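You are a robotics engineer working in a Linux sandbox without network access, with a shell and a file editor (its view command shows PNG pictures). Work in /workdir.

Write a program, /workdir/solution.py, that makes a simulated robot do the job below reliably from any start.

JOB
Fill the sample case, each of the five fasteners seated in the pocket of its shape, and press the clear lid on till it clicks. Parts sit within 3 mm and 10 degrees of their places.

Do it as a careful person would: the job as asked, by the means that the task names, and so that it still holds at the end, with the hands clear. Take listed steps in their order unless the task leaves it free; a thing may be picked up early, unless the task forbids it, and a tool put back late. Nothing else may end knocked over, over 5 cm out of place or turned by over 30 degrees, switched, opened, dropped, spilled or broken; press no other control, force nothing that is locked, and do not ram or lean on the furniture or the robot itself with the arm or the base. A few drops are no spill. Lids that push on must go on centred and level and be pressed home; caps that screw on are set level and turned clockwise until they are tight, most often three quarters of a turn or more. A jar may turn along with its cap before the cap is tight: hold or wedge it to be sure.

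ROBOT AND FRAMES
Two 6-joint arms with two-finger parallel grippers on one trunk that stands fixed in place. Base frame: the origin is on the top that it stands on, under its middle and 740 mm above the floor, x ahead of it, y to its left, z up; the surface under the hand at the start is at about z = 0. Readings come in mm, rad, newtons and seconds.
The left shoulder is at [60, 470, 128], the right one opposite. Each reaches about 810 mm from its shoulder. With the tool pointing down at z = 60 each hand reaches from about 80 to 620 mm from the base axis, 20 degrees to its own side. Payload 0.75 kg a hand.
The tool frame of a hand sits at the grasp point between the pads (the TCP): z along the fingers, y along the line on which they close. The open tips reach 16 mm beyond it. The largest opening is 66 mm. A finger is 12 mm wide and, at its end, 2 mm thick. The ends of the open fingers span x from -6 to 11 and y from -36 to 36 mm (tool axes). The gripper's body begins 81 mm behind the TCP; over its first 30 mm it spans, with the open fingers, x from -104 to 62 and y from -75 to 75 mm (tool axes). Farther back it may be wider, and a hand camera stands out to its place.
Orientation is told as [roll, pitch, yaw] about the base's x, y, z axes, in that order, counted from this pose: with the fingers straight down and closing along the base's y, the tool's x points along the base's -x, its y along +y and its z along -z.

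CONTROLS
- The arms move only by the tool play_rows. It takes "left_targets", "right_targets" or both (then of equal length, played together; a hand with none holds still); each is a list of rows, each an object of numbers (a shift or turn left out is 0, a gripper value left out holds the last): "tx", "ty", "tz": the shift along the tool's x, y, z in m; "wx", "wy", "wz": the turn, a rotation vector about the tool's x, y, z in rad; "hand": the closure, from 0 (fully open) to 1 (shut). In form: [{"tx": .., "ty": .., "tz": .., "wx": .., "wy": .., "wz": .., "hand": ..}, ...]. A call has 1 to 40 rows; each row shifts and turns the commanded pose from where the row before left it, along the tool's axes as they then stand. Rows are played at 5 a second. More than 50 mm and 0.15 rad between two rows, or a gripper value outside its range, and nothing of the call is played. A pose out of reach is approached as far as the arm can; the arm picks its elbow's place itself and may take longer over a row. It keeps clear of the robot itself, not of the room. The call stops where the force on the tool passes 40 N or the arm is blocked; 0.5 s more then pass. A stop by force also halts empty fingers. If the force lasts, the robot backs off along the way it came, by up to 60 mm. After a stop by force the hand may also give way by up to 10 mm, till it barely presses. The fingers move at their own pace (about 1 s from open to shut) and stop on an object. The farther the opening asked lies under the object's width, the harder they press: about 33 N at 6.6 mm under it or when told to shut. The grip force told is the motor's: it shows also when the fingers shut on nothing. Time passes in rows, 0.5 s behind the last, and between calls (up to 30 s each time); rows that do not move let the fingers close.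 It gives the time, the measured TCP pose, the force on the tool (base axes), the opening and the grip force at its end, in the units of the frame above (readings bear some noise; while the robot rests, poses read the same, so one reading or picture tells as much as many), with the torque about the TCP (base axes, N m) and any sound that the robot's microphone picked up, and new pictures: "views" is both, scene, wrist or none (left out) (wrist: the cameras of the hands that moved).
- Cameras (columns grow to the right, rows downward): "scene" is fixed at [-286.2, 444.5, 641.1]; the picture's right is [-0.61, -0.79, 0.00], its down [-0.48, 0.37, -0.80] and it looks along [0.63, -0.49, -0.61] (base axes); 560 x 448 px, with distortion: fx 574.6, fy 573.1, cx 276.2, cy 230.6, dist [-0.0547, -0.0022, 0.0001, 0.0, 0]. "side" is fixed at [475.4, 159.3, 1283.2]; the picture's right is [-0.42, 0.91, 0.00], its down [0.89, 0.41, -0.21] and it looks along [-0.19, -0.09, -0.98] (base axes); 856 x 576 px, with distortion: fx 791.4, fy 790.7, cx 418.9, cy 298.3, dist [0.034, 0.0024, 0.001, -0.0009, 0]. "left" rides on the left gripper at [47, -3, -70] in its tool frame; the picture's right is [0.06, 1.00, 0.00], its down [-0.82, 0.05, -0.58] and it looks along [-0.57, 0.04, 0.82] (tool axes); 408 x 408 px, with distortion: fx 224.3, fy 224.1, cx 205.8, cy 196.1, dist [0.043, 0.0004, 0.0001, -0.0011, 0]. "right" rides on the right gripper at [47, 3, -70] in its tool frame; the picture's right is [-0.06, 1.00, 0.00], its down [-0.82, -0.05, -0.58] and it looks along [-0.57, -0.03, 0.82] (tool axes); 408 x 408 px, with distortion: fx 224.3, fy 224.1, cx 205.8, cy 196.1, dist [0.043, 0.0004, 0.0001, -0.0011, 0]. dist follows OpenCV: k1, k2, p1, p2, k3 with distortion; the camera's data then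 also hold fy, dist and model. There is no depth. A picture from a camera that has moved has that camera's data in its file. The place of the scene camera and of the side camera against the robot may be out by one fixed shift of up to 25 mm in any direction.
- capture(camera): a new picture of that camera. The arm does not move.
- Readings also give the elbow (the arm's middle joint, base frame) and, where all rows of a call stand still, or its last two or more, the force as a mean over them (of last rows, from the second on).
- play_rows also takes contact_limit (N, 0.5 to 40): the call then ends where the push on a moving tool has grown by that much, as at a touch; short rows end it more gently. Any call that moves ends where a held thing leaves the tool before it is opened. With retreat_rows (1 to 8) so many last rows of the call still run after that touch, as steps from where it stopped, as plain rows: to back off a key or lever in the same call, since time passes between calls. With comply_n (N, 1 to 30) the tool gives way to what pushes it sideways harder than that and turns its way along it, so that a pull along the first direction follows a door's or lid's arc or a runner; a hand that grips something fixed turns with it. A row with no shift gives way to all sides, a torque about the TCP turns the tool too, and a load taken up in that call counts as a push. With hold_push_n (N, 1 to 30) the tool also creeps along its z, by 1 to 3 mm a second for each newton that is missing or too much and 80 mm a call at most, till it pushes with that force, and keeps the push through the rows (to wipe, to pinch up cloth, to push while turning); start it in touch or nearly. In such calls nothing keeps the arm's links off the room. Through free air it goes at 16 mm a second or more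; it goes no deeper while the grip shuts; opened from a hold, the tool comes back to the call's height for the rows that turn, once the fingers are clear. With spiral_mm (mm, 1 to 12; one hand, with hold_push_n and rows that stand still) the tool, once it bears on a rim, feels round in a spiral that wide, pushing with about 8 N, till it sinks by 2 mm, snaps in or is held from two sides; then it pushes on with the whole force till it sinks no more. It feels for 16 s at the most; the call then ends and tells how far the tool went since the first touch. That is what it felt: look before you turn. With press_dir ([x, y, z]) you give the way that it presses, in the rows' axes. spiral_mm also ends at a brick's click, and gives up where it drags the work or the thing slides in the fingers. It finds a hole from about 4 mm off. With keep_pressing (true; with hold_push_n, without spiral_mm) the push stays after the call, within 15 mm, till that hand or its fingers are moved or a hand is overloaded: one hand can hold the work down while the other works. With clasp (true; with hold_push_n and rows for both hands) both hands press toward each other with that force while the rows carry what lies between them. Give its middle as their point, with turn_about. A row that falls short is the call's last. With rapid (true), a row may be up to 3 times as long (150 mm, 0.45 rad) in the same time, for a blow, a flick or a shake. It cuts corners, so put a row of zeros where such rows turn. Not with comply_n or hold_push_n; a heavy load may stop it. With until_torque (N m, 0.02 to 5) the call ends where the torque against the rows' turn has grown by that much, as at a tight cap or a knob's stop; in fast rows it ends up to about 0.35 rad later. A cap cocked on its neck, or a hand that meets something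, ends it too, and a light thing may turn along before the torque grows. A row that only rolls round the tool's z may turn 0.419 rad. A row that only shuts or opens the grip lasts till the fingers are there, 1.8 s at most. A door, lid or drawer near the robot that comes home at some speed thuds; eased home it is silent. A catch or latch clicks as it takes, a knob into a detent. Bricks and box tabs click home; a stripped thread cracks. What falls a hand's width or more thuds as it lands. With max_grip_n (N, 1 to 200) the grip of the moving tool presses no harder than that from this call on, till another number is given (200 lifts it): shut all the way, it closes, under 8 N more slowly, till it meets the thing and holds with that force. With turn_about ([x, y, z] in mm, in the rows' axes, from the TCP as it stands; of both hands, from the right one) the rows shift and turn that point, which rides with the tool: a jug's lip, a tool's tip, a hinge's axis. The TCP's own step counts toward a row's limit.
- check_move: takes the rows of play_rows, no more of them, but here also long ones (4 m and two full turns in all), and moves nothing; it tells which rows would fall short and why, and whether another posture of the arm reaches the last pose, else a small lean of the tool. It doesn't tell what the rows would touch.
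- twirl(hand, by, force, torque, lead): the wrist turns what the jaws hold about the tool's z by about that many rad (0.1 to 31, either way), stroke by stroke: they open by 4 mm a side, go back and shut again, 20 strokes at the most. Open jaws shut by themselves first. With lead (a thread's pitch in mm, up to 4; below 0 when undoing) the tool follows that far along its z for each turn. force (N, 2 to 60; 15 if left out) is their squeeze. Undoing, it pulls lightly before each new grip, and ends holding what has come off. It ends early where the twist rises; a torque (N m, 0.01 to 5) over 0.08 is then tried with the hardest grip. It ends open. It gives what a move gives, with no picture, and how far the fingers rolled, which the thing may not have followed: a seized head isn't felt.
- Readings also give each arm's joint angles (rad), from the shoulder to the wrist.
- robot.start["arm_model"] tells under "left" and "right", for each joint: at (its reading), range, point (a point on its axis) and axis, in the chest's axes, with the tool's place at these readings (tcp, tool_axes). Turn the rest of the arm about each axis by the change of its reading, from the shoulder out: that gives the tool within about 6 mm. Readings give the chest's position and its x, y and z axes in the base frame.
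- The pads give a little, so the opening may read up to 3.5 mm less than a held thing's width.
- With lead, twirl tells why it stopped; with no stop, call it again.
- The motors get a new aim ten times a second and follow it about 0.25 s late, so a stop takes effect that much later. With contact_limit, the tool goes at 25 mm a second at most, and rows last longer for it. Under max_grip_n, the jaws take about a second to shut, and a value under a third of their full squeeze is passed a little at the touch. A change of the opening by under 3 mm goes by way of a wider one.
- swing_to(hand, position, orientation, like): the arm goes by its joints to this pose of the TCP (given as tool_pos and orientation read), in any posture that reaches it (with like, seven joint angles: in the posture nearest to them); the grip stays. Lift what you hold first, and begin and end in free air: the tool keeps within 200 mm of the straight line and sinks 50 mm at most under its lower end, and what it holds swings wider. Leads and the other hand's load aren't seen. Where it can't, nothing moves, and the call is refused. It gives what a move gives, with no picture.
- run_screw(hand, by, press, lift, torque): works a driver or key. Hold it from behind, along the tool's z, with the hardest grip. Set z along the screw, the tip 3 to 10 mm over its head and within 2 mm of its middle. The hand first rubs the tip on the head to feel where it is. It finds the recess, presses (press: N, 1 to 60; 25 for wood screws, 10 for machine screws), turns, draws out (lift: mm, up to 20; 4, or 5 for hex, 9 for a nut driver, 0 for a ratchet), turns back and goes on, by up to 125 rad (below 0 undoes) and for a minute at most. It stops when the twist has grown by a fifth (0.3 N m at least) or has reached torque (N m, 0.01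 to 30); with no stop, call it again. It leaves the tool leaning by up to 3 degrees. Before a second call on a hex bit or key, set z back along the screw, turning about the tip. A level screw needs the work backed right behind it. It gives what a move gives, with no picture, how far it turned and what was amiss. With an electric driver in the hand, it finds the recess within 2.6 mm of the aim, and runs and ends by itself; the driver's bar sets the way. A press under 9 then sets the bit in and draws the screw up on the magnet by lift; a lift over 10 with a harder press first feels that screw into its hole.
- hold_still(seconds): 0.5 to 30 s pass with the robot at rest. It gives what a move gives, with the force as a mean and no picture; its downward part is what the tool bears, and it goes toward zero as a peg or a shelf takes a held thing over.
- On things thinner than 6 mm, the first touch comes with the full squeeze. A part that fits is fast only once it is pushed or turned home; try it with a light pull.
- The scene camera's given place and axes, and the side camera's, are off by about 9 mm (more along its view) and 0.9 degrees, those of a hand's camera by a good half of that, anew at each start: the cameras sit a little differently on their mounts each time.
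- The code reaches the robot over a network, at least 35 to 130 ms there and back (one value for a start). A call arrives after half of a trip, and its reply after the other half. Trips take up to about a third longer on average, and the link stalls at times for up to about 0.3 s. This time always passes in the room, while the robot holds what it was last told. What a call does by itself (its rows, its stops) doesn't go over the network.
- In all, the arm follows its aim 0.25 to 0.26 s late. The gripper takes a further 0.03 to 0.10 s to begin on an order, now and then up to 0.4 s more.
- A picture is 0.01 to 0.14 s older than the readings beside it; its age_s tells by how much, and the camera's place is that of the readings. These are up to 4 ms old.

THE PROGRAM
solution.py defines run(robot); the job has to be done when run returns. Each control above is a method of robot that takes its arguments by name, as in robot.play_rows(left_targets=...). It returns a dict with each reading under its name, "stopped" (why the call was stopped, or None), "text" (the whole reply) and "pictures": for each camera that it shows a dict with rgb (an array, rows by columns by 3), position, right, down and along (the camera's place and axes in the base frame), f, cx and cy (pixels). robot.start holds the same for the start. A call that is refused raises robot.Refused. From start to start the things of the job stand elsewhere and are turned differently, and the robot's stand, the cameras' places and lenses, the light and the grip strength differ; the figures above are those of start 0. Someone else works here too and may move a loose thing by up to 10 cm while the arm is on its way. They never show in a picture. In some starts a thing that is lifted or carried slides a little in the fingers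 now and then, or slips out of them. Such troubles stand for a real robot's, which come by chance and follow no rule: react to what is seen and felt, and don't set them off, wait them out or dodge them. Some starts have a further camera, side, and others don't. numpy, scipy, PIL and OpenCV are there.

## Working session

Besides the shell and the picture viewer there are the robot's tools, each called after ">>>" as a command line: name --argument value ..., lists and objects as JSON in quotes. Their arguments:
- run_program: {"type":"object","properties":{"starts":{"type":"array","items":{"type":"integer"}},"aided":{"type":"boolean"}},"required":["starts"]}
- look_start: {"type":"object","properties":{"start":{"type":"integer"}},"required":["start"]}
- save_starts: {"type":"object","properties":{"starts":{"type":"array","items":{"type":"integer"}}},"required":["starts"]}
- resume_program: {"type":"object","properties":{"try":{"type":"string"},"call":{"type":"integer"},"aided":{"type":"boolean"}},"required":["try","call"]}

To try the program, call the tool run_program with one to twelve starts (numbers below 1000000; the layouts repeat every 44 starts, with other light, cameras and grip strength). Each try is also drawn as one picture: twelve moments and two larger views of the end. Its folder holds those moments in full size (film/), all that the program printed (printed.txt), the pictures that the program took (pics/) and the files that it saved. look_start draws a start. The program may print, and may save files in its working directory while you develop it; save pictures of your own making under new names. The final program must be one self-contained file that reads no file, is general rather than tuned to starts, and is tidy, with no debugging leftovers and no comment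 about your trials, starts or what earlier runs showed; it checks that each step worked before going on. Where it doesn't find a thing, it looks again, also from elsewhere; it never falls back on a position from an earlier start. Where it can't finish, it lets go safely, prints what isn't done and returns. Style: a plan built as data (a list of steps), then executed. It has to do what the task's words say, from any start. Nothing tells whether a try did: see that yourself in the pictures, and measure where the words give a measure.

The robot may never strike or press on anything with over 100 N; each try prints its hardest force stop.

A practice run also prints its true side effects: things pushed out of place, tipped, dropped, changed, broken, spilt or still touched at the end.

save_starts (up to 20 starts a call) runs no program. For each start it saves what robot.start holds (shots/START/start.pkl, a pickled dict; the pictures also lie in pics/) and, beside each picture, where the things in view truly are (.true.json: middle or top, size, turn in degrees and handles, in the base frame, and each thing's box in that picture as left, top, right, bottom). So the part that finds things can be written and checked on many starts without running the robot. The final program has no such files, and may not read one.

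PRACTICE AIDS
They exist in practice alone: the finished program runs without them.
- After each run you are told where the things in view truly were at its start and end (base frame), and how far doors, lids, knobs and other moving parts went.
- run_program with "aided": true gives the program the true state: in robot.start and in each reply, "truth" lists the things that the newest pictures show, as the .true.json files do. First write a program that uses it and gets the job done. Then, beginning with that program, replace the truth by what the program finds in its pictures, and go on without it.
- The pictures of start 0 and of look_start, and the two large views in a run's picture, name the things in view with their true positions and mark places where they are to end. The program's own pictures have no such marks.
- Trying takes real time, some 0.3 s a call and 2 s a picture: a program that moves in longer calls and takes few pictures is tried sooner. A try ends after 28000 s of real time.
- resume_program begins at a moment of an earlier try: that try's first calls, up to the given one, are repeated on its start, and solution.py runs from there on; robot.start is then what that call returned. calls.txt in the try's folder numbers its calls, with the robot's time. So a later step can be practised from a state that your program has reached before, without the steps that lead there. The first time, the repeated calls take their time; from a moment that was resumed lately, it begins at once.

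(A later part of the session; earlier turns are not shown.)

```bash
cd /workdir && cat src/d_case.py src/e_parts.py src/f_lid.py src/f_solids.py
```

```text
# ---------------------------------------------------------------- the sample case (origin: middle of its underside)

PLATE_TOP, BAND_TOP, POCKET_FLOOR, CASE_TOP = 9.7, 17.2, 17.0, 21.0
PLATE = oblong(99.4, 58.2, 2.0)
BLOCK = oblong(92.8, 51.85, 2.0)
POCKETS = {
    "buckle": ((-62.0, 26.0), oblong(25.5, 16.45, 3.6)),
    "cube": ((62.0, 26.0), oblong(9.95, 9.95, 2.1)),
    "two-hole": ((-62.0, -26.0), stadium(18.4, 10.45)),
    "ball": ((0.0, -26.0), disc(10.1)),
    "wheel": ((62.0, -26.0), wedge(17.5, 15.15, 6.95, 3.4, 2.0)),
}
PRINT_MIDDLE, PRINT_HALF = (3.0, 26.0), (27.0, 16.0)


def case_edges(eye, pockets, rim=True):
    """The case's edges that show from the eye: points, directions, and vectors to their brighter side."""
    edges = []

    def add(xy, along, z, bright, keep):
        edges.append([v[keep] for v in (at_height(xy, z), at_height(along, 0.0), np.broadcast_to(bright, (len(xy), 3)))])

    def sighted(xy, z, level):
        return eye[:2] + (xy - eye[:2]) * (level - eye[2]) / (z - eye[2])

    for name in pockets:
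        outline = POCKETS[name][1] + POCKETS[name][0]
        xy, along = along_outline(outline, 2.0)
        inward = at_height(along[:, ::-1] * (-1, 1), 0.0)
        wall_shows = ((eye[:2] - xy) * inward[:, :2]).sum(1) > 0
        add(xy, along, POCKET_FLOOR, inward, wall_shows & (outside(outline, sighted(xy, POCKET_FLOOR, CASE_TOP)) < -0.3))
        add(xy, along, CASE_TOP, inward, ~wall_shows & (outside(outline, sighted(xy, CASE_TOP, POCKET_FLOOR)) < -0.3))
    if rim:
        xy, along = along_outline(BLOCK, 4.0, 5.0)
        out = at_height(along[:, ::-1] * (1, -1), 0.0)
        facing = ((eye[:2] - xy) * out[:, :2]).sum(1) / (eye[2] - BAND_TOP)
        add(xy, along, CASE_TOP, out, (facing < 0) & (outside(PLATE, sighted(xy, CASE_TOP, PLATE_TOP)) > 1.0))
        add(xy, along, BAND_TOP, (0, 0, -1), facing > 0.3)
        add(xy, along, PLATE_TOP, (0, 0, 1), facing > 0.3)
        xy, along = along_outline(PLATE, 4.0, 5.0)
        out = at_height(along[:, ::-1] * (1, -1), 0.0)
        facing = ((eye[:2] - xy) * out[:, :2]).sum(1) > 0
        add(xy, along, PLATE_TOP, out, ~facing & (outside(BLOCK, sighted(xy, PLATE_TOP, CASE_TOP)) > 1.0))
    return [np.concatenate(v) for v in zip(*edges)] if edges else [np.zeros((0, 3))] * 3


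def case_matcher(pockets, rim=True, covered=None):
    """Matches the case's edges; covered marks pixels where other things are in the way."""

    def match(shot, T, reach):
        points, directions, bright = case_edges(inv(T)[:3, 3], pockets, rim)
        pixels, normals = image_normals(shot, T, points, directions, bright)
        seen = shot.shows(pixels + reach * normals, 2) & shot.shows(pixels - reach * normals, 2)
        if covered is not None:
            index = np.clip(np.rint(pixels), 0, shot.size - 1).astype(int)
            seen &= ~covered[index[:, 1], index[:, 0]]
        points, pixels, normals = points[seen], pixels[seen], normals[seen]
        offset, ok = find_steps(shot.grey, pixels, normals, reach, 4.0)
        return points, normals, pixels + offset[:, None] * normals, ok

    return match


def brightness(shot, around):
    """From -1 for things as dark as the case to +1 for the table around a pose and for the fasteners."""
    value = shot.rgb.max(2)
    view, known = shot.top_view(value, around, (170, 130), 8.0)
    level = np.percentile(view[known], 80) if known.sum() > 20 else np.median(value)
    return np.tanh((np.log(value + 1) - np.log(0.62 * level + 1)) / 0.15).astype(np.float32)


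def search_case(shot, around, half, yaws, step=2.0):
    """The pose on the table near a given one that looks most like the case, and its score up to 1."""
    x, y = np.meshgrid(np.arange(-112, 112.1, step), np.arange(-72, 72.1, step))
    xy = np.stack([x, y], -1)
    pattern = np.where(outside(BLOCK, xy) < 0, -1.0, np.where(outside(PLATE, xy) > 3, 1.0, 0.0))
    pattern[(np.abs(xy - PRINT_MIDDLE) < PRINT_HALF).all(-1)] = 0
    for middle, outline in POCKETS.values():
        pattern[outside(outline + middle, xy) < 0] = 3.0
    pattern = pattern.astype(np.float32)
    image, best = brightness(shot, around), (-np.inf, None)
    half = np.ceil(np.divide(half, step)) * step
    for yaw in yaws:
        frame = around @ turn(z=yaw)
        view, known = shot.top_view(image, frame @ shift(z=CASE_TOP - 1), half + (112, 72), step)
        score = cv2.matchTemplate(view * known, pattern, cv2.TM_CCORR) / np.abs(pattern).sum()
        row, column = np.unravel_index(score.argmax(), score.shape)
        if score.max() > best[0]:
            best = score.max(), frame @ shift(column * step - half[0], row * step - half[1])
    return best[1], best[0]


def fit_case(shot, guess, cov, start, pockets, covered):
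    """Fits the case's pose in the camera's frame: on all edges, from the start and as led by the pockets alone."""
    camera, starts = np.eye(4), [start]
    if len(pockets) > 1:
        starts.append(fit_pose([(shot, camera, case_matcher(pockets, False, covered))], guess, cov, (8, 6, 4), start).T)
    views = [(shot, camera, case_matcher(pockets, True, covered))]
    return max((fit_pose(views, guess, cov, (5, 3, 2), start) for start in starts), key=lambda fit: fit.good)


# ---------------------------------------------------------------- the fasteners (origin: middle of the underside)

def inset(outline, by):
    along = unit(np.roll(outline, -1, 0) - outline)
    after = along[:, ::-1] * (-1, 1)
    before = np.roll(after, 1, 0)
    return outline + by * (before + after) / (1 + (before * after).sum(1, keepdims=True))


def prism(outline, low, high, under, over):
    """The corners of an outline drawn up from low to high, with a chamfer under and over it."""
    layers = ((low, under), (low + under, 0.0), (high - over, 0.0), (high, over))
    return np.concatenate([at_height(inset(outline, by), z) for z, by in layers])


def globe(radius, middle, low, high):
    heights = middle + radius * np.sin(np.linspace(*np.arcsin((np.array([low, high]) - middle) / radius), 12))
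    return np.concatenate([at_height(disc(np.sqrt(radius ** 2 - (z - middle) ** 2), 36), z) for z in heights])


class Part:
    """A fastener: its hue, its convex pieces, and the angle by which it repeats."""

    def __init__(self, colour, pieces, period, notch=0.0):
        self.colour, self.pieces, self.period, self.notch = np.array(colour, float), pieces, period, notch
        self.corners = np.concatenate(pieces)
        self.size = np.ptp(self.corners, axis=0)


PARTS = {
    "buckle": Part((48, 74, 150), [prism(oblong(24.9, 15.92, 3.0), 0, 13.0, 1.3, 0.7)], np.pi, 8.5),
    "cube": Part((215, 105, 45), [prism(oblong(9.48, 9.48, 1.6), 0, 16.9, 1.4, 1.0),
                                  prism(oblong(5.2, 5.2, 1.5), 16.0, 21.3, 0.0, 0.4)], np.pi / 2),
    "two-hole": Part((205, 165, 40), [prism(stadium(17.9, 9.95), 0, 14.0, 1.6, 1.0)], np.pi),
    "ball": Part((175, 58, 56), [globe(9.48, 9.0, 0.0, 17.3), prism(disc(4.7), 16.0, 21.5, 0.0, 0.4)], 0.0),
    "wheel": Part((68, 126, 81), [prism(wedge(16.7, 14.35, 6.3, 3.1, 1.65), 0, 14.3, 1.4, 0.1)], 2 * np.pi),
}


def balanced(shot, around):
    """The picture with the table near a pose as neutral grey of brightness one."""
    view, known = shot.top_view(shot.rgb, around, (200, 200), 10.0)
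    table = view[known] if known.sum() > 40 else shot.rgb[~shot.hidden]
    table = table[table.min(1) >= np.percentile(table.min(1), 60)]
    return shot.rgb / np.maximum(np.median(table, axis=0), 1.0).astype(np.float32)


def tint(image, colour):
    """How much of a colour each pixel of a balanced picture holds; grey, light or dark, holds none."""
    return image @ unit(colour - colour.mean()).astype(np.float32)


def silhouette(part, shot, T, spacing=1.5):
    """Points on a part's outline as the camera sees it, with their pixels and the outward normals there."""
    hulls = []
    for piece in part.pieces:
        pixels = shot.project(apply(T, piece))
        index = cv2.convexHull(pixels.astype(np.float32), returnPoints=False)[:, 0]
        hulls.append((piece[index], pixels[index]))
    found = []
    for corners, pixels in hulls:
        sides = np.roll(pixels, -1, 0) - pixels
        ends = np.r_[0, np.cumsum(np.linalg.norm(sides, axis=1))]
        places = np.arange(0, ends[-1], spacing)
        side = np.searchsorted(ends, places, "right") - 1
        share = ((places - ends[side]) / np.diff(ends)[side])[:, None]
        points = corners[side] + share * (np.roll(corners, -1, 0) - corners)[side]
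        seen = shot.project(apply(T, points))
        keep = np.abs(points[:, 0]) >= part.notch * (np.abs(points[:, 1]) > 10)
        for _, other in hulls:
            if other is not pixels:
                keep &= outside(other, seen) > 1.0
        found.append((points[keep], seen[keep], (unit(sides)[side, ::-1] * (1, -1))[keep]))
    return [np.concatenate(v) for v in zip(*found)]


def part_matcher(part, image):
    colour = -100 * tint(image, part.colour)

    def match(shot, T, reach):
        points, pixels, normals = silhouette(part, shot, T)
        seen = shot.shows(pixels, 2) & shot.shows(pixels + 2 * normals, 2)
        points, pixels, normals = points[seen], pixels[seen], normals[seen]
        offset, ok = find_steps(colour, pixels, normals, reach, 2.5)
        found = pixels + offset[:, None] * normals
        return points, normals, found, ok & shot.shows(found)

    return match


# ---------------------------------------------------------------- the lid (origin: middle of its lower rim)

LID = oblong(96.8, 55.4, 2.0)
LID_TOP, HANDLE_TOP, RIM = 35.2, 50.7, 2.5
HANDLE = Part((60, 60, 60), [prism(oblong(23.8, 6.83, 1.3), LID_TOP, HANDLE_TOP, 0.3, 1.9)], np.pi)
RIM_LEVELS = (4.9, 33.2)


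def find_lines(image, pixels, normals, widths, reach, least):
    """Offsets along the normals of bright lines of about these widths, and whether they stand out enough."""
    steps = np.arange(-reach - 1, reach + 1.01, 0.25)
    apart = normals * np.maximum(0.5 * widths + 1.2, 2.0)[:, None]
    near = normals * (0.22 * widths)[:, None]
    line = (profiles(image, pixels + near, normals, steps) + profiles(image, pixels - near, normals, steps)) / 2
    beside = np.maximum(profiles(image, pixels + apart, normals, steps), profiles(image, pixels - apart, normals, steps))
    offset, height = peaks(ndimage.gaussian_filter1d(line - beside, 2.0, axis=1), steps, reach)
    return offset, height > least


def lid_matcher(shot, covered=None):
    light = 100 * np.log(shot.grey + 10)

    def match(shot, T, reach):
        points, pixels, normals = silhouette(HANDLE, shot, T)
        offset, ok = find_steps(shot.grey, pixels, normals, reach, 4.0)
        found = [(points, normals, pixels, offset, ok)]
        xy, along = along_outline(LID, 4.0, 5.0)
        out = at_height(along[:, ::-1] * (1, -1), 0.0)
        lines = [(at_height(xy, z), *image_normals(shot, T, at_height(xy, z), at_height(along, 0.0), out)) for z in RIM_LEVELS]
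        gap = np.abs(((lines[0][1] - lines[1][1]) * lines[1][2]).sum(1))
        for points, pixels, normals in lines:
            widths = 1.2 * RIM * shot.focal[0] / np.maximum(apply(T, points)[:, 2], 30.0)
            offset, ok = find_lines(light, pixels, normals, widths, reach, 3.0)
            found.append([v[gap > widths + 3] for v in (points, normals, pixels, offset, ok)])
        points, normals, pixels, offset, ok = (np.concatenate(v) for v in zip(*found))
        seen = shot.shows(pixels + 4 * normals, 2) & shot.shows(pixels - 4 * normals, 2)
        return points[seen], normals[seen], (pixels + offset[:, None] * normals)[seen], ok[seen]

    return match


# ---------------------------------------------------------------- all things as obstacles and as loads

def footprint(part):
    return cv2.convexHull(part.corners[:, :2].astype(np.float32))[:, 0].astype(float)


SOLIDS = {name: [(footprint(part), part.size[2])] for name, part in PARTS.items()}
SOLIDS["case"] = [(PLATE, CASE_TOP)]
SOLIDS["lid"] = [(LID, LID_TOP), (footprint(HANDLE), HANDLE_TOP)]
HULLS = {name: np.concatenate([at_height(along_outline(solids[0][0], 25.0)[0], z) for z in (0.0, solids[0][1])])
         for name, solids in SOLIDS.items()}
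```

```bash
cd /workdir && cat src/g_kin.py src/h_world.py src/i_arm.py
```

```text
# ---------------------------------------------------------------- the arms' kinematics

JOINTS = [0, 1, 3, 4, 5, 6]


def tool_reading(reply, hand):
    return pose(Rotation.from_euler("xyz", reply[hand + "_orientation"]).as_matrix() @ DOWN, reply[hand + "_tool_pos"])


class Chain:
    """Waist, shoulder, elbow and a wrist whose three axes meet, laid out with all joints at zero."""

    def __init__(self, start, hand):
        model = start["arm_model"][hand]
        self.limits = np.array(model["range"])[JOINTS]
        self.axes = unit(np.array(model["axis"])[JOINTS])
        self.points = np.array(model["point"])[JOINTS] + np.subtract(start[hand + "_tool_pos"], model["tcp"])
        self.tool = tool_reading(start, hand)
        frames = self.frames(-np.array(model["at"])[JOINTS])
        self.axes = np.array([f[:3, :3] @ a for f, a in zip(frames, self.axes)])
        self.points = np.array([apply(f, p) for f, p in zip(frames, self.points)])
        self.tool = frames[-1] @ self.tool
        self.shoulder = self.points[1]
        self.wrist_in_tool = apply(inv(self.tool), self.points[4])

    def frames(self, q):
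        out, T = [], np.eye(4)
        for axis, point, angle in zip(self.axes, self.points, q):
            rot = rotation(axis * angle)
            T = T @ pose(rot, point - rot @ point)
            out.append(T)
        return out

    def forward(self, q):
        return self.frames(q)[-1] @ self.tool

    def jacobian(self, q):
        """The tool's shift and turn (base axes) for a turn of each joint."""
        frames = self.frames(q)
        axes = np.array([f[:3, :3] @ a for f, a in zip(frames, self.axes)])
        points = np.array([apply(f, p) for f, p in zip(frames, self.points)])
        return np.r_[np.cross(axes, (frames[-1] @ self.tool)[:3, 3] - points).T, axes.T]

    def inverse(self, T):
        """The joints for a tool pose, elbow up and wrist bent down; None where the arm is too short."""
        upper, fore = self.points[2] - self.shoulder, self.points[4] - self.points[2]
        reach = apply(T, self.wrist_in_tool) - self.shoulder
        a, b, c = np.linalg.norm([upper, fore, reach], axis=1)
        if not abs(a - b) + 1 < c < a + b - 0.01:
            return None
        rise = np.arcsin(reach[2] / c)
        upper_rise = rise + np.arccos((a * a + c * c - b * b) / (2 * a * c))
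        fore_rise = rise - np.arccos((b * b + c * c - a * a) / (2 * b * c))
        ahead = np.cross(self.axes[1], (0, 0, 1))
        q = np.zeros(6)
        q[0] = self.axes[0, 2] * wrap(np.arctan2(reach[1], reach[0]) - np.arctan2(ahead[1], ahead[0]))
        q[1] = np.arctan2(upper[2], upper @ ahead) - upper_rise
        q[2] = wrap(np.arctan2(fore[2], fore @ ahead) - fore_rise - q[1])
        basis = np.array([self.axes[3], self.axes[4], np.cross(self.axes[3], self.axes[4])])
        m = basis @ self.frames(q[:3])[-1][:3, :3].T @ T[:3, :3] @ self.tool[:3, :3].T @ basis.T
        q[3] = np.arctan2(m[1, 0], -m[2, 0])
        q[4] = np.arccos(np.clip(m[0, 0], -1, 1))
        q[5] = np.arctan2(m[0, 1], m[0, 2]) * np.sign(self.axes[5] @ self.axes[3])
        return q


# ---------------------------------------------------------------- where the hands and the things truly are

class World:
    """A Kalman filter over what each arm's readings are out by, and over the poses of the things on the table.

    An arm's errors are an offset of each joint, a small motion of its tool and one of its foot.
    """

    def __init__(self, chains, things):
        self.chains = chains
        self.slots = {hand: slice(18 * i, 18 * i + 18) for i, hand in enumerate(HANDS)}
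        self.slots.update({name: slice(36 + 6 * i, 42 + 6 * i) for i, name in enumerate(things)})
        arm = np.r_[np.array([1.0, 0.5, 0.5, 2.5, 1.5, 2.0]) * DEG, 0.5, 0.3, 0.7, np.full(3, 0.2 * DEG),
                    1.0, 1.0, 2.0, np.full(3, 0.15 * DEG)]
        self.errors = {hand: np.zeros(18) for hand in HANDS}
        self.cov = np.diag(np.r_[arm, arm, np.ones(6 * len(things))] ** 2)
        self.poses = {}

    def true_tool(self, hand, joints, errors=None):
        errors = self.errors[hand] if errors is None else errors
        chain = self.chains[hand]
        foot = shift(*chain.shoulder) @ from_vector(errors[12:]) @ shift(*-chain.shoulder)
        return foot @ chain.forward(joints + errors[:6]) @ from_vector(errors[6:12])

    def joints_for(self, hand, tool):
        """The joint readings at which the tool truly has this pose."""
        errors, chain = self.errors[hand], self.chains[hand]
        foot = shift(*chain.shoulder) @ from_vector(errors[12:]) @ shift(*-chain.shoulder)
        joints = chain.inverse(inv(foot) @ tool @ inv(from_vector(errors[6:12])))
        return None if joints is None else joints - errors[:6]

    def put(self, name, T, slide=15.0, twist=10.0):
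        """Sets a thing down at a pose, with so much doubt (mm, degrees); off the table it may also lie aslant."""
        slot, (rise, tilt) = self.slots[name], (0.2, 0.1) if T[2, 3] < 5 else (2.5, 6.0)
        self.poses[name] = T
        self.cov[slot, :] = self.cov[:, slot] = 0
        self.cov[slot, slot] = spread((slide, slide, rise), (tilt, tilt, twist))

    def loosen(self, name, slide, twist):
        """Allows for a thing having been nudged."""
        self.cov[self.slots[name], self.slots[name]] += spread((slide, slide, 0.0), (0.0, 0.0, twist))

    def expect(self, name, hand, joints, mount):
        """The thing's pose as the hand's camera should see it, its covariance, and how it hangs on the state."""
        def seen(errors):
            return mount @ inv(self.true_tool(hand, joints, errors)) @ self.poses[name]

        guess = seen(self.errors[hand])
        slopes = np.zeros((6, len(self.cov)))
        slopes[:, self.slots[name]] = np.eye(6)
        slopes[:, self.slots[hand]] = np.array([to_vector(inv(guess) @ seen(self.errors[hand] + step)) / 1e-5
                                                for step in 1e-5 * np.eye(18)]).T
        return guess, slopes @ self.cov @ slopes.T + spread(0.3, 0.12, inv(guess)), slopes

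    def learn(self, expected, fit):
        guess, cov, slopes = expected
        gain = self.cov @ slopes.T @ np.linalg.inv(cov)
        change = gain @ to_vector(inv(guess) @ fit.T)
        self.cov = self.cov - gain @ (cov - fit.cov) @ gain.T
        for hand in HANDS:
            self.errors[hand] = self.errors[hand] + change[self.slots[hand]]
        for name, T in self.poses.items():
            self.poses[name] = T @ from_vector(change[self.slots[name]])


# ---------------------------------------------------------------- moving an arm

FULL_OPENING = 66.0


class Trouble(Exception):
    """A step didn't come off."""


def between(A, B, share):
    """The pose so far along the straight way from A to B."""
    step = to_vector(inv(A) @ B)
    return A @ from_vector(share * step)


class Arm:
    """One arm, its camera, and what it holds.

    Its joints stick: each follows its aim only once that has crossed a dead band.
    """

    def __init__(self, robot, hand, world):
        self.robot, self.hand, self.world, self.chain = robot, hand, world, world.chains[hand]
        self.read(robot.start)
        self.aim, self.taken_up = self.joints, np.zeros(6)
        self.first_shot = Shot(robot.start["pictures"][hand])
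        self.mount = inv(self.first_shot.pose) @ tool_reading(robot.start, hand)
        self.calibrated = False
        self.load = self.load_pose = None

    def read(self, reply):
        self.reply = reply
        self.opening = reply[self.hand + "_opening"]
        self.joints = self.chain.inverse(tool_reading(reply, self.hand))

    @property
    def tool(self):
        return self.world.true_tool(self.hand, self.joints)

    def radius(self, T):
        return np.linalg.norm(T[:2, 3] - self.chain.shoulder[:2])

    def solve(self, tool):
        return self.world.joints_for(self.hand, tool)

    def dead_band(self):
        """Half of each joint's dead band; the shoulder's grows with the weight that it bears."""
        return np.array([2.5, 2.0 + 0.018 * self.radius(self.chain.forward(self.joints)), 7.0, 3.5, 4.0, 3.5]) / 1000

    def line(self, start, end):
        """Joints along the straight way between two tool poses; None where it leaves the arm's reach."""
        count = 2 + int(np.linalg.norm(end[:3, 3] - start[:3, 3]) / 15)
        path = [self.solve(between(start, end, share)) for share in np.linspace(0, 1, count)]
        return None if any(q is None for q in path) else np.array(path)

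    def paced(self, path, pace):
        """Aims along a path, so spaced that the tool goes at most pace mm in a row."""
        fine = np.concatenate([np.linspace(a, b, 4, endpoint=False) for a, b in zip(path, path[1:])] + [path[-1:]])
        poses = [self.chain.forward(q) for q in fine]
        steps = np.array([to_vector(inv(a) @ b) for a, b in zip(poses, poses[1:])])
        turns = np.maximum(np.linalg.norm(steps[:, 3:], axis=1), np.abs(np.diff(fine, axis=0)).max(1))
        effort = np.r_[0, np.cumsum(np.maximum(np.linalg.norm(steps[:, :3], axis=1) / pace, turns / 0.135) + 1e-9)]
        marks = np.linspace(0, effort[-1], int(np.ceil(effort[-1])) + 1)[1:]
        return np.array([np.interp(marks, effort, column) for column in fine.T]).T

    def rows(self, aims):
        poses = [self.chain.forward(q) for q in [self.aim, *aims]]
        steps = [to_vector(inv(a) @ b) / (1000, 1000, 1000, 1, 1, 1) for a, b in zip(poses, poses[1:])]
        return [dict(zip(("tx", "ty", "tz", "wx", "wy", "wz"), step.tolist())) for step in steps]

    def send(self, aims, opening=None, **options):
        """Plays joint aims, one a row; tells why the arm was stopped, if it was."""
        for first in range(0, len(aims), 40):
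            rows = self.rows(aims[first:first + 40])
            if opening is not None:
                rows[0]["hand"] = float(np.clip(1 - opening / FULL_OPENING, 0, 1))
            band = self.dead_band()
            for aim in aims[first:first + 40]:
                self.aim, self.taken_up = aim, np.clip(self.taken_up + aim - self.aim, -band, band)
            self.read(self.robot.play_rows(**{self.hand + "_targets": rows}, **options))
            if self.reply["stopped"] or np.abs(self.aim - self.joints).max() > 0.15:
                self.aim, self.taken_up = self.joints, np.zeros(6)
            if self.reply["stopped"]:
                return self.reply["stopped"]
        return None

    def allows(self, path, opening):
        """Whether the robot finds a path in reach and clear of itself."""
        rows = self.rows(path[np.unique(np.linspace(1, len(path) - 1, 30).astype(int))])
        rows[0]["hand"] = 1 - opening / FULL_OPENING
        try:
            return "fall short" not in self.robot.check_move(**{self.hand + "_targets": rows})["text"]
        except self.robot.Refused:
            return False

    def follow(self, path, pace, opening=None):
        """Goes along a path of joints through free air."""
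        band = self.dead_band()
        aims = self.paced(np.r_[[self.aim], path[1:] - (0, 0.5 * band[1], 0, 0, 0, 0)], pace)
        stopped = self.send(aims, opening)
        if stopped:
            raise Trouble(stopped)

    def glide(self, goal, pace=8.0, opening=None, **options):
        """Goes straight from where the tool is to a pose, taking up each joint's dead band first."""
        path = self.line(self.tool, goal)
        if path is None:
            raise Trouble("the pose is out of reach")
        change = path[-1] - path[0]
        slack = np.where(np.abs(change) > 0.0008, np.sign(change) * self.dead_band() - self.taken_up, 0.0)
        path = path - path[0] + self.aim + slack
        return self.send(self.paced(path, pace), opening, **options)

    def miss(self, goal):
        """How far the fingertips are from where they would be at a tool pose."""
        tips = (PAD_X, 0.0, TIP_Z)
        return apply(self.tool, tips) - apply(goal, tips)

    def settle(self, goal, sideways, upright, tries=5, pace=8.0):
        """Glides to a pose again and again, till the fingertips are that near it."""
        for _ in range(tries):
            miss = self.miss(goal)
            askew = np.linalg.norm(to_vector(inv(goal) @ self.tool)[3:])
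            if np.hypot(*miss[:2]) < sideways and abs(miss[2]) < upright and askew < 0.02 * sideways + 0.005:
                return True
            stopped = self.glide(goal, pace)
            if stopped:
                raise Trouble(stopped)
        return False

    def set_fingers(self, opening):
        self.send([self.aim] * 2, opening)
        for _ in range(3):
            before = self.opening
            self.send([self.aim])
            if abs(self.opening - before) < 0.3:
                break

    def look(self):
        self.send([self.aim], views="wrist")
        shot = Shot(self.reply["pictures"][self.hand])
        if not self.calibrated:
            first = self.first_shot, self.robot.start[self.hand + "_opening"]
            self.mount, self.calibrated = calibrate_mount([first, (shot, self.opening)], self.mount).T, True
        shot.joints, shot.pose = self.joints, self.tool @ inv(self.mount)
        shot.hidden = finger_mask(shot, self.mount, self.opening)
        return shot
```

```bash
cd /workdir && cat src/j_room.py src/k_spot.py src/l_bench.py
```

```text
# ---------------------------------------------------------------- room for the arms

BODY = np.array([(x, y, z) for x in np.linspace(-104, 62, 7) for y in np.linspace(-75, 75, 6) for z in (-81, -140)]
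                + [(x, y, -64) for x in (35, 62) for y in (-20, 20)])
ELBOW_ROOM = 122.0
TALL = 125.0


def finger_points(opening):
    return np.array([(x, side * (opening / 2 + y), TIP_Z - back)
                     for back in (0, 10, 22, 38, 60) for side in (-1, 1)
                     for x in (-1.1 - 0.37 * back, 8.7 + 0.2 * back) for y in (0.1 * back, 2.2 + 0.43 * back)])


class Room:
    """What stands about, as upright prisms, and how hard a pose is for an arm among them."""

    def __init__(self, world):
        self.world = world
        self.tall = []
        self.fixed = [(disc(48, 12), 95.0), (disc(24, 12), 2000.0)]
        for chain in world.chains.values():
            self.fixed += [(disc(98, 12) + chain.shoulder[:2], 14.0), (disc(60, 12) + chain.shoulder[:2], 175.0)]

    def prisms(self, without=()):
        out = self.fixed + [(outline, TALL) for outline in self.tall]
        for name, T in self.world.poses.items():
            for outline, top in SOLIDS[name] if name not in without else ():
                out.append((apply(T, at_height(outline, 0.0))[:, :2], T[2, 3] + top))
        return out

    @staticmethod
    def gap(points, prisms):
        return min(np.maximum(outside(outline, points), points[:, 2] - top).min() for outline, top in prisms)

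    def clearance(self, tool, opening, prisms, load=None):
        """The least gap between the hand, with the points of its load, and the prisms."""
        body = apply(tool, BODY)
        points = np.r_[body, apply(tool, finger_points(opening))]
        if load is not None:
            points = np.r_[points, apply(tool, load)]
        return min(self.gap(points, prisms), body[:, 2].min() - 12)

    @staticmethod
    def strain(arm, joints, spare=0.12):
        """What a posture costs; no end of it near a joint's limit or where a wall beside the robot might be met."""
        if joints is None:
            return np.inf
        chain = arm.chain
        margins = np.minimum(joints - chain.limits[:, 0], chain.limits[:, 1] - joints)
        frames = chain.frames(joints)
        tool = frames[-1] @ chain.tool
        stretch = np.linalg.norm(apply(tool, chain.wrist_in_tool) - chain.shoulder)
        upper_arm = apply(frames[1], chain.shoulder + [(-20, -45, 300), (-20, 45, 300)])
        outward = np.abs(np.r_[upper_arm, apply(tool, BODY)][:, 1]).max() - abs(chain.shoulder[1])
        if margins.min() < spare or joints[4] < 2.5 * spare or stretch > 604 - 60 * spare or outward > ELBOW_ROOM + 6 - 50 * spare:
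            return np.inf
        return (max(stretch - 510, 0) / 45) ** 2 + (max(0.4 - margins.min(), 0) / 0.3) ** 2 + (max(0.8 - joints[4], 0) / 0.4) ** 2

    def cost(self, arm, tool, opening, prisms, ample=12.0):
        strain = self.strain(arm, arm.solve(tool))
        if strain == np.inf:
            return strain
        gap = self.clearance(tool, opening, prisms)
        return np.inf if gap < 0.2 * ample else strain + (2.5 * max(1 - gap / ample, 0)) ** 2

    def route(self, arm, goal):
        """A path of joints to a pose: up, across above what is in the way, and down. None where there is none."""
        prisms = self.prisms([arm.load])
        load = None if arm.load is None else apply(arm.load_pose, HULLS[arm.load])
        start, opening = arm.tool, max(arm.opening, FULL_OPENING * (load is None))
        lowest = [apply(T, finger_points(opening) if load is None else load)[:, 2].min() for T in (start, goal)]
        for height in (68, 100, 150, 210):
            above = [shift(z=max(height - low, 0)) @ T for low, T in zip(lowest, (start, goal))]
            up, down = arm.line(start, above[0]), arm.line(above[1], goal)
            if up is None or down is None:
                continue
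            for corners in self.ways_across(arm, up[-1], down[0]):
                across = self.kept_up(arm, corners, min(T[2, 3] for T in above))
                gaps = [self.clearance(arm.world.true_tool(arm.hand, q), opening, prisms, load) for q in across]
                if min(gaps) >= min(18.0, gaps[0] - 2, gaps[-1] - 2) and all(self.strain(arm, q, 0.02) < np.inf for q in across[1:]):
                    return np.r_[up, across[1:-1], down]
        return None

    @staticmethod
    def ways_across(arm, start, end):
        """The direct way, and ways round by an easy posture."""
        yield [start, end]
        for waist in ((start[0] + end[0]) / 2, 0.7):
            yield [start, np.array([waist, 0.1, 1.55, 0.0, 1.5, (start[5] + end[5]) / 2]), end]

    @staticmethod
    def kept_up(arm, corners, height):
        """A fine path through corners, raised where the tool would sink under a height."""
        path = [corners[0]]
        for a, b in zip(corners, corners[1:]):
            for q in np.linspace(a, b, 2 + int((np.abs(b - a) / (0.06, 0.08, 0.1, 0.2, 0.2, 0.25)).max()))[1:]:
                tool = arm.world.true_tool(arm.hand, q)
                raised = arm.solve(shift(z=max(height - tool[2, 3], 0)) @ tool)
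                path.append(q if raised is None or np.abs(raised - q).max() > 1 else raised)


# ---------------------------------------------------------------- spotting things in a whole picture

CARDBOARD = np.array([165.0, 128.0, 91.0])
WAYS = disc(1.0, 32)


def hue_mask(image, colour):
    """The pixels that have about a colour's hue and at least half of its saturation."""
    smooth = cv2.GaussianBlur(image, (0, 0), 0.7)
    chroma = np.linalg.norm(smooth - smooth.mean(2, keepdims=True), axis=2)
    saturation = np.linalg.norm(colour - colour.mean()) / colour.mean()
    return (tint(smooth, colour) > np.cos(11 * DEG) * chroma) & (chroma > 0.48 * saturation * smooth.mean(2) + 0.03)


def blobs(mask, least):
    """The convex hulls of a mask's patches of at least so many pixels."""
    contours, _ = cv2.findContours(mask.astype(np.uint8), cv2.RETR_EXTERNAL, cv2.CHAIN_APPROX_SIMPLE)
    return [cv2.convexHull(c)[:, 0].astype(float) for c in contours if cv2.contourArea(c) >= least]


def extents(pixels):
    return (pixels @ WAYS.T).max(0)


def poses_filling(part, shot, hull, floor_at):
    """Poses at which a part fills a blob, each with the misfit of the outlines as a share of its size, best first."""
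    wanted, middle = extents(hull) + 0.5, hull.mean(0)
    height = part.corners[:, 2].mean()
    place = shot.on_plane(middle, height)[0]
    floor = floor_at(place[:2])
    place, found = shot.on_plane(middle, floor + height)[0], []
    for yaw in np.arange(0, max(part.period, 0.1), 7.5 * DEG):
        T = flat(place[0], place[1], yaw, floor)
        for _ in range(2):
            gap = wanted - extents(shot.project(apply(inv(shot.pose) @ T, part.corners)))
            slide = 2 * gap @ WAYS / len(WAYS)
            T = shift(*np.diff(shot.on_plane([middle, middle + slide], floor + height), axis=0)[0]) @ T
        rest = gap - WAYS @ slide
        found.append((np.hypot(rest.std(), 0.5 * rest.mean()) / (wanted.mean() + 3), T))
    return sorted(found, key=lambda item: item[0])


def spot_part(part, shot, mask, floor_at):
    """For each blob that might be the part: its poses, best first. The likeliest blob comes first."""
    found = []
    for hull in blobs(mask & ~shot.hidden, 12):
        place = shot.on_plane(hull.mean(0), part.corners[:, 2].mean())[0]
        radius = extents(hull).mean() * apply(inv(shot.pose), place)[2] / shot.focal[0]
        if 0.55 < 2 * radius / part.size.mean() < 2.0 and -80 < place[0] < 720 and abs(place[1]) < 620:
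            found.append(poses_filling(part, shot, hull, floor_at))
    return sorted((poses for poses in found if poses[0][0] < 0.2), key=lambda poses: poses[0][0])


def spot(name, shot, around, floor_at):
    """Poses in the base frame that a thing might have in a picture, each with its misfit, in groups by place."""
    if name == "case":
        T, score = search_case(shot, flat(*around[:2, 3]), (260, 260), np.arange(0, 360, 6) * DEG, 4.0)
        found = [search_case(shot, T @ turn(z=flip), (8, 8), np.arange(-4, 4.1, 1.0) * DEG) for flip in (0, np.pi)]
        found = sorted(((0.15 * (1 - score), T) for T, score in found), key=lambda item: item[0])
        return [found] if score > 0.2 else []
    image = balanced(shot, around)
    if name == "lid":
        return spot_part(HANDLE, shot, cv2.GaussianBlur(image.max(2), (0, 0), 0.7) < 0.6, lambda xy: 0.0)
    return spot_part(PARTS[name], shot, hue_mask(image, PARTS[name].colour), floor_at)


def tall_things(shots):
    """Outlines on the table that hold the cartons: the places that no picture shows to be free of them."""
    step = 10.0
    grid = np.stack(np.meshgrid(np.arange(0, 900, step), np.arange(-700, 700, step)), -1)
    covered, free = np.zeros((2,) + grid.shape[:2], bool)
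    for shot in shots:
        mask = hue_mask(balanced(shot, flat(*shot.pose[:2, 3])), CARDBOARD) & ~shot.hidden
        filled = np.zeros(mask.shape, np.uint8)
        for hull in blobs(cv2.morphologyEx(mask.astype(np.uint8), cv2.MORPH_OPEN, np.ones((3, 3))), 900):
            cv2.fillConvexPoly(filled, hull.astype(np.int32), 1)
        pixels = shot.project(apply(inv(shot.pose), at_height(grid, 0.0)))
        seen, brown = shot.shows(pixels, 3), sample(cv2.dilate(filled, np.ones((5, 5))), pixels) > 0
        covered |= seen & brown
        free |= seen & ~brown & (sample(shot.grey, pixels) > 0.45 * np.median(shot.grey[~shot.hidden]))
    return [grid[0, 0] + step * hull for hull in blobs(covered & ~free, 20)]


# ---------------------------------------------------------------- keeping track of the things

THINGS = ("case", "lid", *PARTS)
PERIODS = {"case": 2 * np.pi, "lid": np.pi, **{name: part.period for name, part in PARTS.items()}}
LEAST_SHARE = {"case": 0.6, "lid": 0.4, **dict.fromkeys(PARTS, 0.65)}
LOOK_FROM = {"case": 270.0, "lid": 260.0, **dict.fromkeys(PARTS, 190.0)}
SIGHT = np.array([-np.sin(25 * DEG), 0.0, np.cos(25 * DEG)])
SURVEY = [(260, 330), (260, 30), (420, 180), (130, 230), (430, 420), (380, -120), (140, -120), (180, 460), (300, -330)]


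def aligned(T, like, period):
    """Of the poses that look the same, the one that is turned most nearly like another."""
    off = wrap(yaw_of(like) - yaw_of(T))
    return T @ turn(z=off - wrap(off, period) if period else off)


def levelled(T, z):
    return flat(T[0, 3], T[1, 3], yaw_of(T), z)


def distinct(poses, period, most=3):
    """The best few of a blob's poses that differ in their turn."""
    out = []
    for misfit, T in poses:
        if misfit < 2 * poses[0][0] + 0.02 and all(abs(wrap(yaw_of(T) - yaw_of(U), period)) > 20 * DEG for U in out):
            out.append(T)
    return out[:most]


class Bench:
    """The arms and the things on the table, as the hands' cameras tell of them."""

    def __init__(self, robot):
        self.world = World({hand: Chain(robot.start, hand) for hand in HANDS}, (*THINGS, "guess"))
        self.poses = self.world.poses
        self.room = Room(self.world)
        self.arms = [Arm(robot, hand, self.world) for hand in HANDS]
        self.seated = {}
        self.wide_shots = []

    # ------------------------------------------------------------ getting about

    def make_way(self, arm):
        """Parks the other arm on its own side."""
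        for other in self.arms:
            if other is not arm:
                self.park(other)

    def park(self, arm):
        side = np.sign(arm.chain.shoulder[1])
        if arm.tool[1, 3] * side < 340 or arm.tool[2, 3] < 170:
            self.travel(arm, pose(DOWN, arm.chain.shoulder + (310, -50 * side, 110)))

    def travel(self, arm, goal, pace=42.0):
        path = self.room.route(arm, goal)
        if path is None:
            raise Trouble("no free way for the arm")
        arm.follow(path, pace, None if arm.load else FULL_OPENING)

    def viewpoints(self, arm, target, distance, prisms):
        """Tool poses whose camera looks at a point, each with its cost."""
        heading = np.arctan2(*(target - arm.chain.shoulder)[1::-1])
        for yaw in np.arange(-150, 181, 30) * DEG:
            for lean in np.array([-15, 0, 15, 30]) * DEG:
                rot = (turn(z=heading + yaw) @ pose(DOWN) @ turn(y=-lean))[:3, :3]
                tool = pose(rot, target - rot @ (inv(arm.mount)[:3, 3] + distance * SIGHT))
                cost = self.room.cost(arm, tool, FULL_OPENING, prisms, 35.0)
                if cost < np.inf:
                    sight = target - np.linspace(60, distance, 8)[:, None] * (rot @ SIGHT)
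                    cost += 5 * (self.room.gap(sight, prisms) < 12) + ((25 * DEG + lean) / (32 * DEG)) ** 2
                    yield cost + 0.3 * np.abs(arm.solve(tool) - arm.joints).max(), tool

    def look_at(self, xy, distance, arms=None, unlike=None):
        """Takes a picture of a place; with unlike, with the hand turned otherwise than in that pose."""
        target, prisms = np.r_[xy, 10.0], self.room.prisms()
        options = [(cost + (arm is not self.arms[0]), arm, tool) for arm in arms or self.arms
                   for cost, tool in self.viewpoints(arm, target, distance, prisms)
                   if unlike is None or np.linalg.norm(to_vector(inv(unlike) @ tool)[3:]) > 75 * DEG]
        for _, arm, tool in sorted(options, key=lambda option: option[0])[:12]:
            path = self.room.route(arm, tool)
            if path is not None:
                self.make_way(arm)
                if arm.allows(path, FULL_OPENING):
                    arm.follow(path, 42.0, None if arm.load else FULL_OPENING)
                    return arm, arm.look()
        return None, None

    # ------------------------------------------------------------ reading pictures

    def floor_at(self, xy):
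        for name, outline, top in (("lid", LID, LID_TOP), ("case", BLOCK, CASE_TOP - 2)):
            if name in self.poses and outside(outline, apply(inv(self.poses[name]), np.r_[xy, 0.0])) < 0:
                return self.poses[name][2, 3] + top
        return 0.0

    def fit(self, name, shot, guess, cov, start=None):
        """Fits a thing's pose in the camera's frame."""
        start = guess if start is None else start
        image = balanced(shot, levelled(shot.pose @ start, 0.0))
        if name == "case":
            chroma = np.ptp(cv2.GaussianBlur(image, (0, 0), 1.0), axis=2)
            coloured = cv2.dilate((chroma > 0.16).astype(np.uint8), np.ones((7, 7))) > 0
            return fit_case(shot, guess, cov, start, [part for part in POCKETS if part not in self.seated], coloured)
        match = lid_matcher(shot) if name == "lid" else part_matcher(PARTS[name], image)
        return fit_pose([(shot, np.eye(4), match)], guess, cov, (8, 5, 3, 2), start)

    def expect(self, name, arm, shot):
        return self.world.expect(name, arm.hand, shot.joints, arm.mount)

    def learn(self, expected, fit):
        self.world.learn(expected, fit)
        for name, place in self.seated.items():
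            self.poses[name] = self.poses["case"] @ place

    def track(self, name, arm, shot):
        """Refines the pose of a thing that shows where it is expected."""
        expected = self.expect(name, arm, shot)
        fit = self.fit(name, shot, *expected[:2])
        if fit.share >= LEAST_SHARE[name] and fit.good >= 15:
            self.learn(expected, fit)
            return True
        return False

    def observe(self, name, arm, shot):
        """Finds a thing anywhere in a picture and takes in its pose."""
        fits = []
        for poses in spot(name, shot, self.poses[name], self.floor_at)[:3]:
            for T in distinct(poses, PERIODS[name] or 1.0):
                self.world.put("guess", aligned(T, self.poses[name], PERIODS[name]), 6.0, 8.0)
                fits.append((self.fit(name, shot, *self.expect("guess", arm, shot)[:2]), self.poses.pop("guess")))
        fit, T = max(fits, key=lambda item: item[0].share * min(item[0].good, 60), default=(None, None))
        if fit is None or fit.share < LEAST_SHARE[name]:
            return False
        guess, cov, _ = self.expect(name, arm, shot)
        off = to_vector(inv(guess) @ fit.T)
        if off @ np.linalg.solve(cov + fit.cov, off) > 30:
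            self.world.put(name, levelled(shot.pose @ fit.T, T[2, 3]))
        expected = self.expect(name, arm, shot)
        self.learn(expected, self.fit(name, shot, *expected[:2], fit.T))
        return True

    # ------------------------------------------------------------ searching

    def sweep(self, names):
        """Takes wide pictures of one stretch of the table after another; gives what each shows of these things."""
        for xy in SURVEY:
            arm, shot = self.look_at(xy, 380.0)
            if shot is not None:
                self.wide_shots.append((arm, shot))
                yield {name: [poses[0] for poses in spot(name, shot, flat(*xy), self.floor_at)[:2]] for name in names}

    def survey(self):
        best = {}
        for count, sightings in enumerate(self.sweep(THINGS), 1):
            for name, found in sightings.items():
                if found and found[0][0] < best.get(name, np.inf):
                    best[name] = found[0][0]
                    self.world.put(name, found[0][1], 30.0, 40.0)
            if count >= 2 and len(best) == len(THINGS):
                break
        self.map_tall_things()

    def map_tall_things(self):
        for arm, shot in self.wide_shots:
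            shot.pose = self.world.true_tool(arm.hand, shot.joints) @ inv(arm.mount)
        self.room.tall = tall_things([shot for _, shot in self.wide_shots])

    def look_for(self, name, arms=None, unlike=None):
        arm, shot = self.look_at(self.poses[name][:2, 3], LOOK_FROM[name], arms, unlike)
        return arm if shot is not None and self.observe(name, arm, shot) else None

    def find(self, name):
        """Sees a thing from near by, where it was last or anywhere else; gives the arm that saw it."""
        arm = name in self.poses and self.look_for(name)
        if arm:
            return arm
        for sightings in self.sweep([name]):
            for _, T in sightings[name]:
                self.world.put(name, T, 30.0, 40.0)
                arm = self.look_for(name)
                if arm:
                    return arm
        self.poses.pop(name, None)
        raise Trouble(f"the {name} is nowhere to be seen")

    def tune(self, arm):
        """Learns what an arm's readings are out by from the case, seen from different sides."""
        for unlike in (False, True):
            if not self.look_for("case", [arm], arm.tool if unlike else None):
                self.find("case")
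        self.map_tall_things()
```

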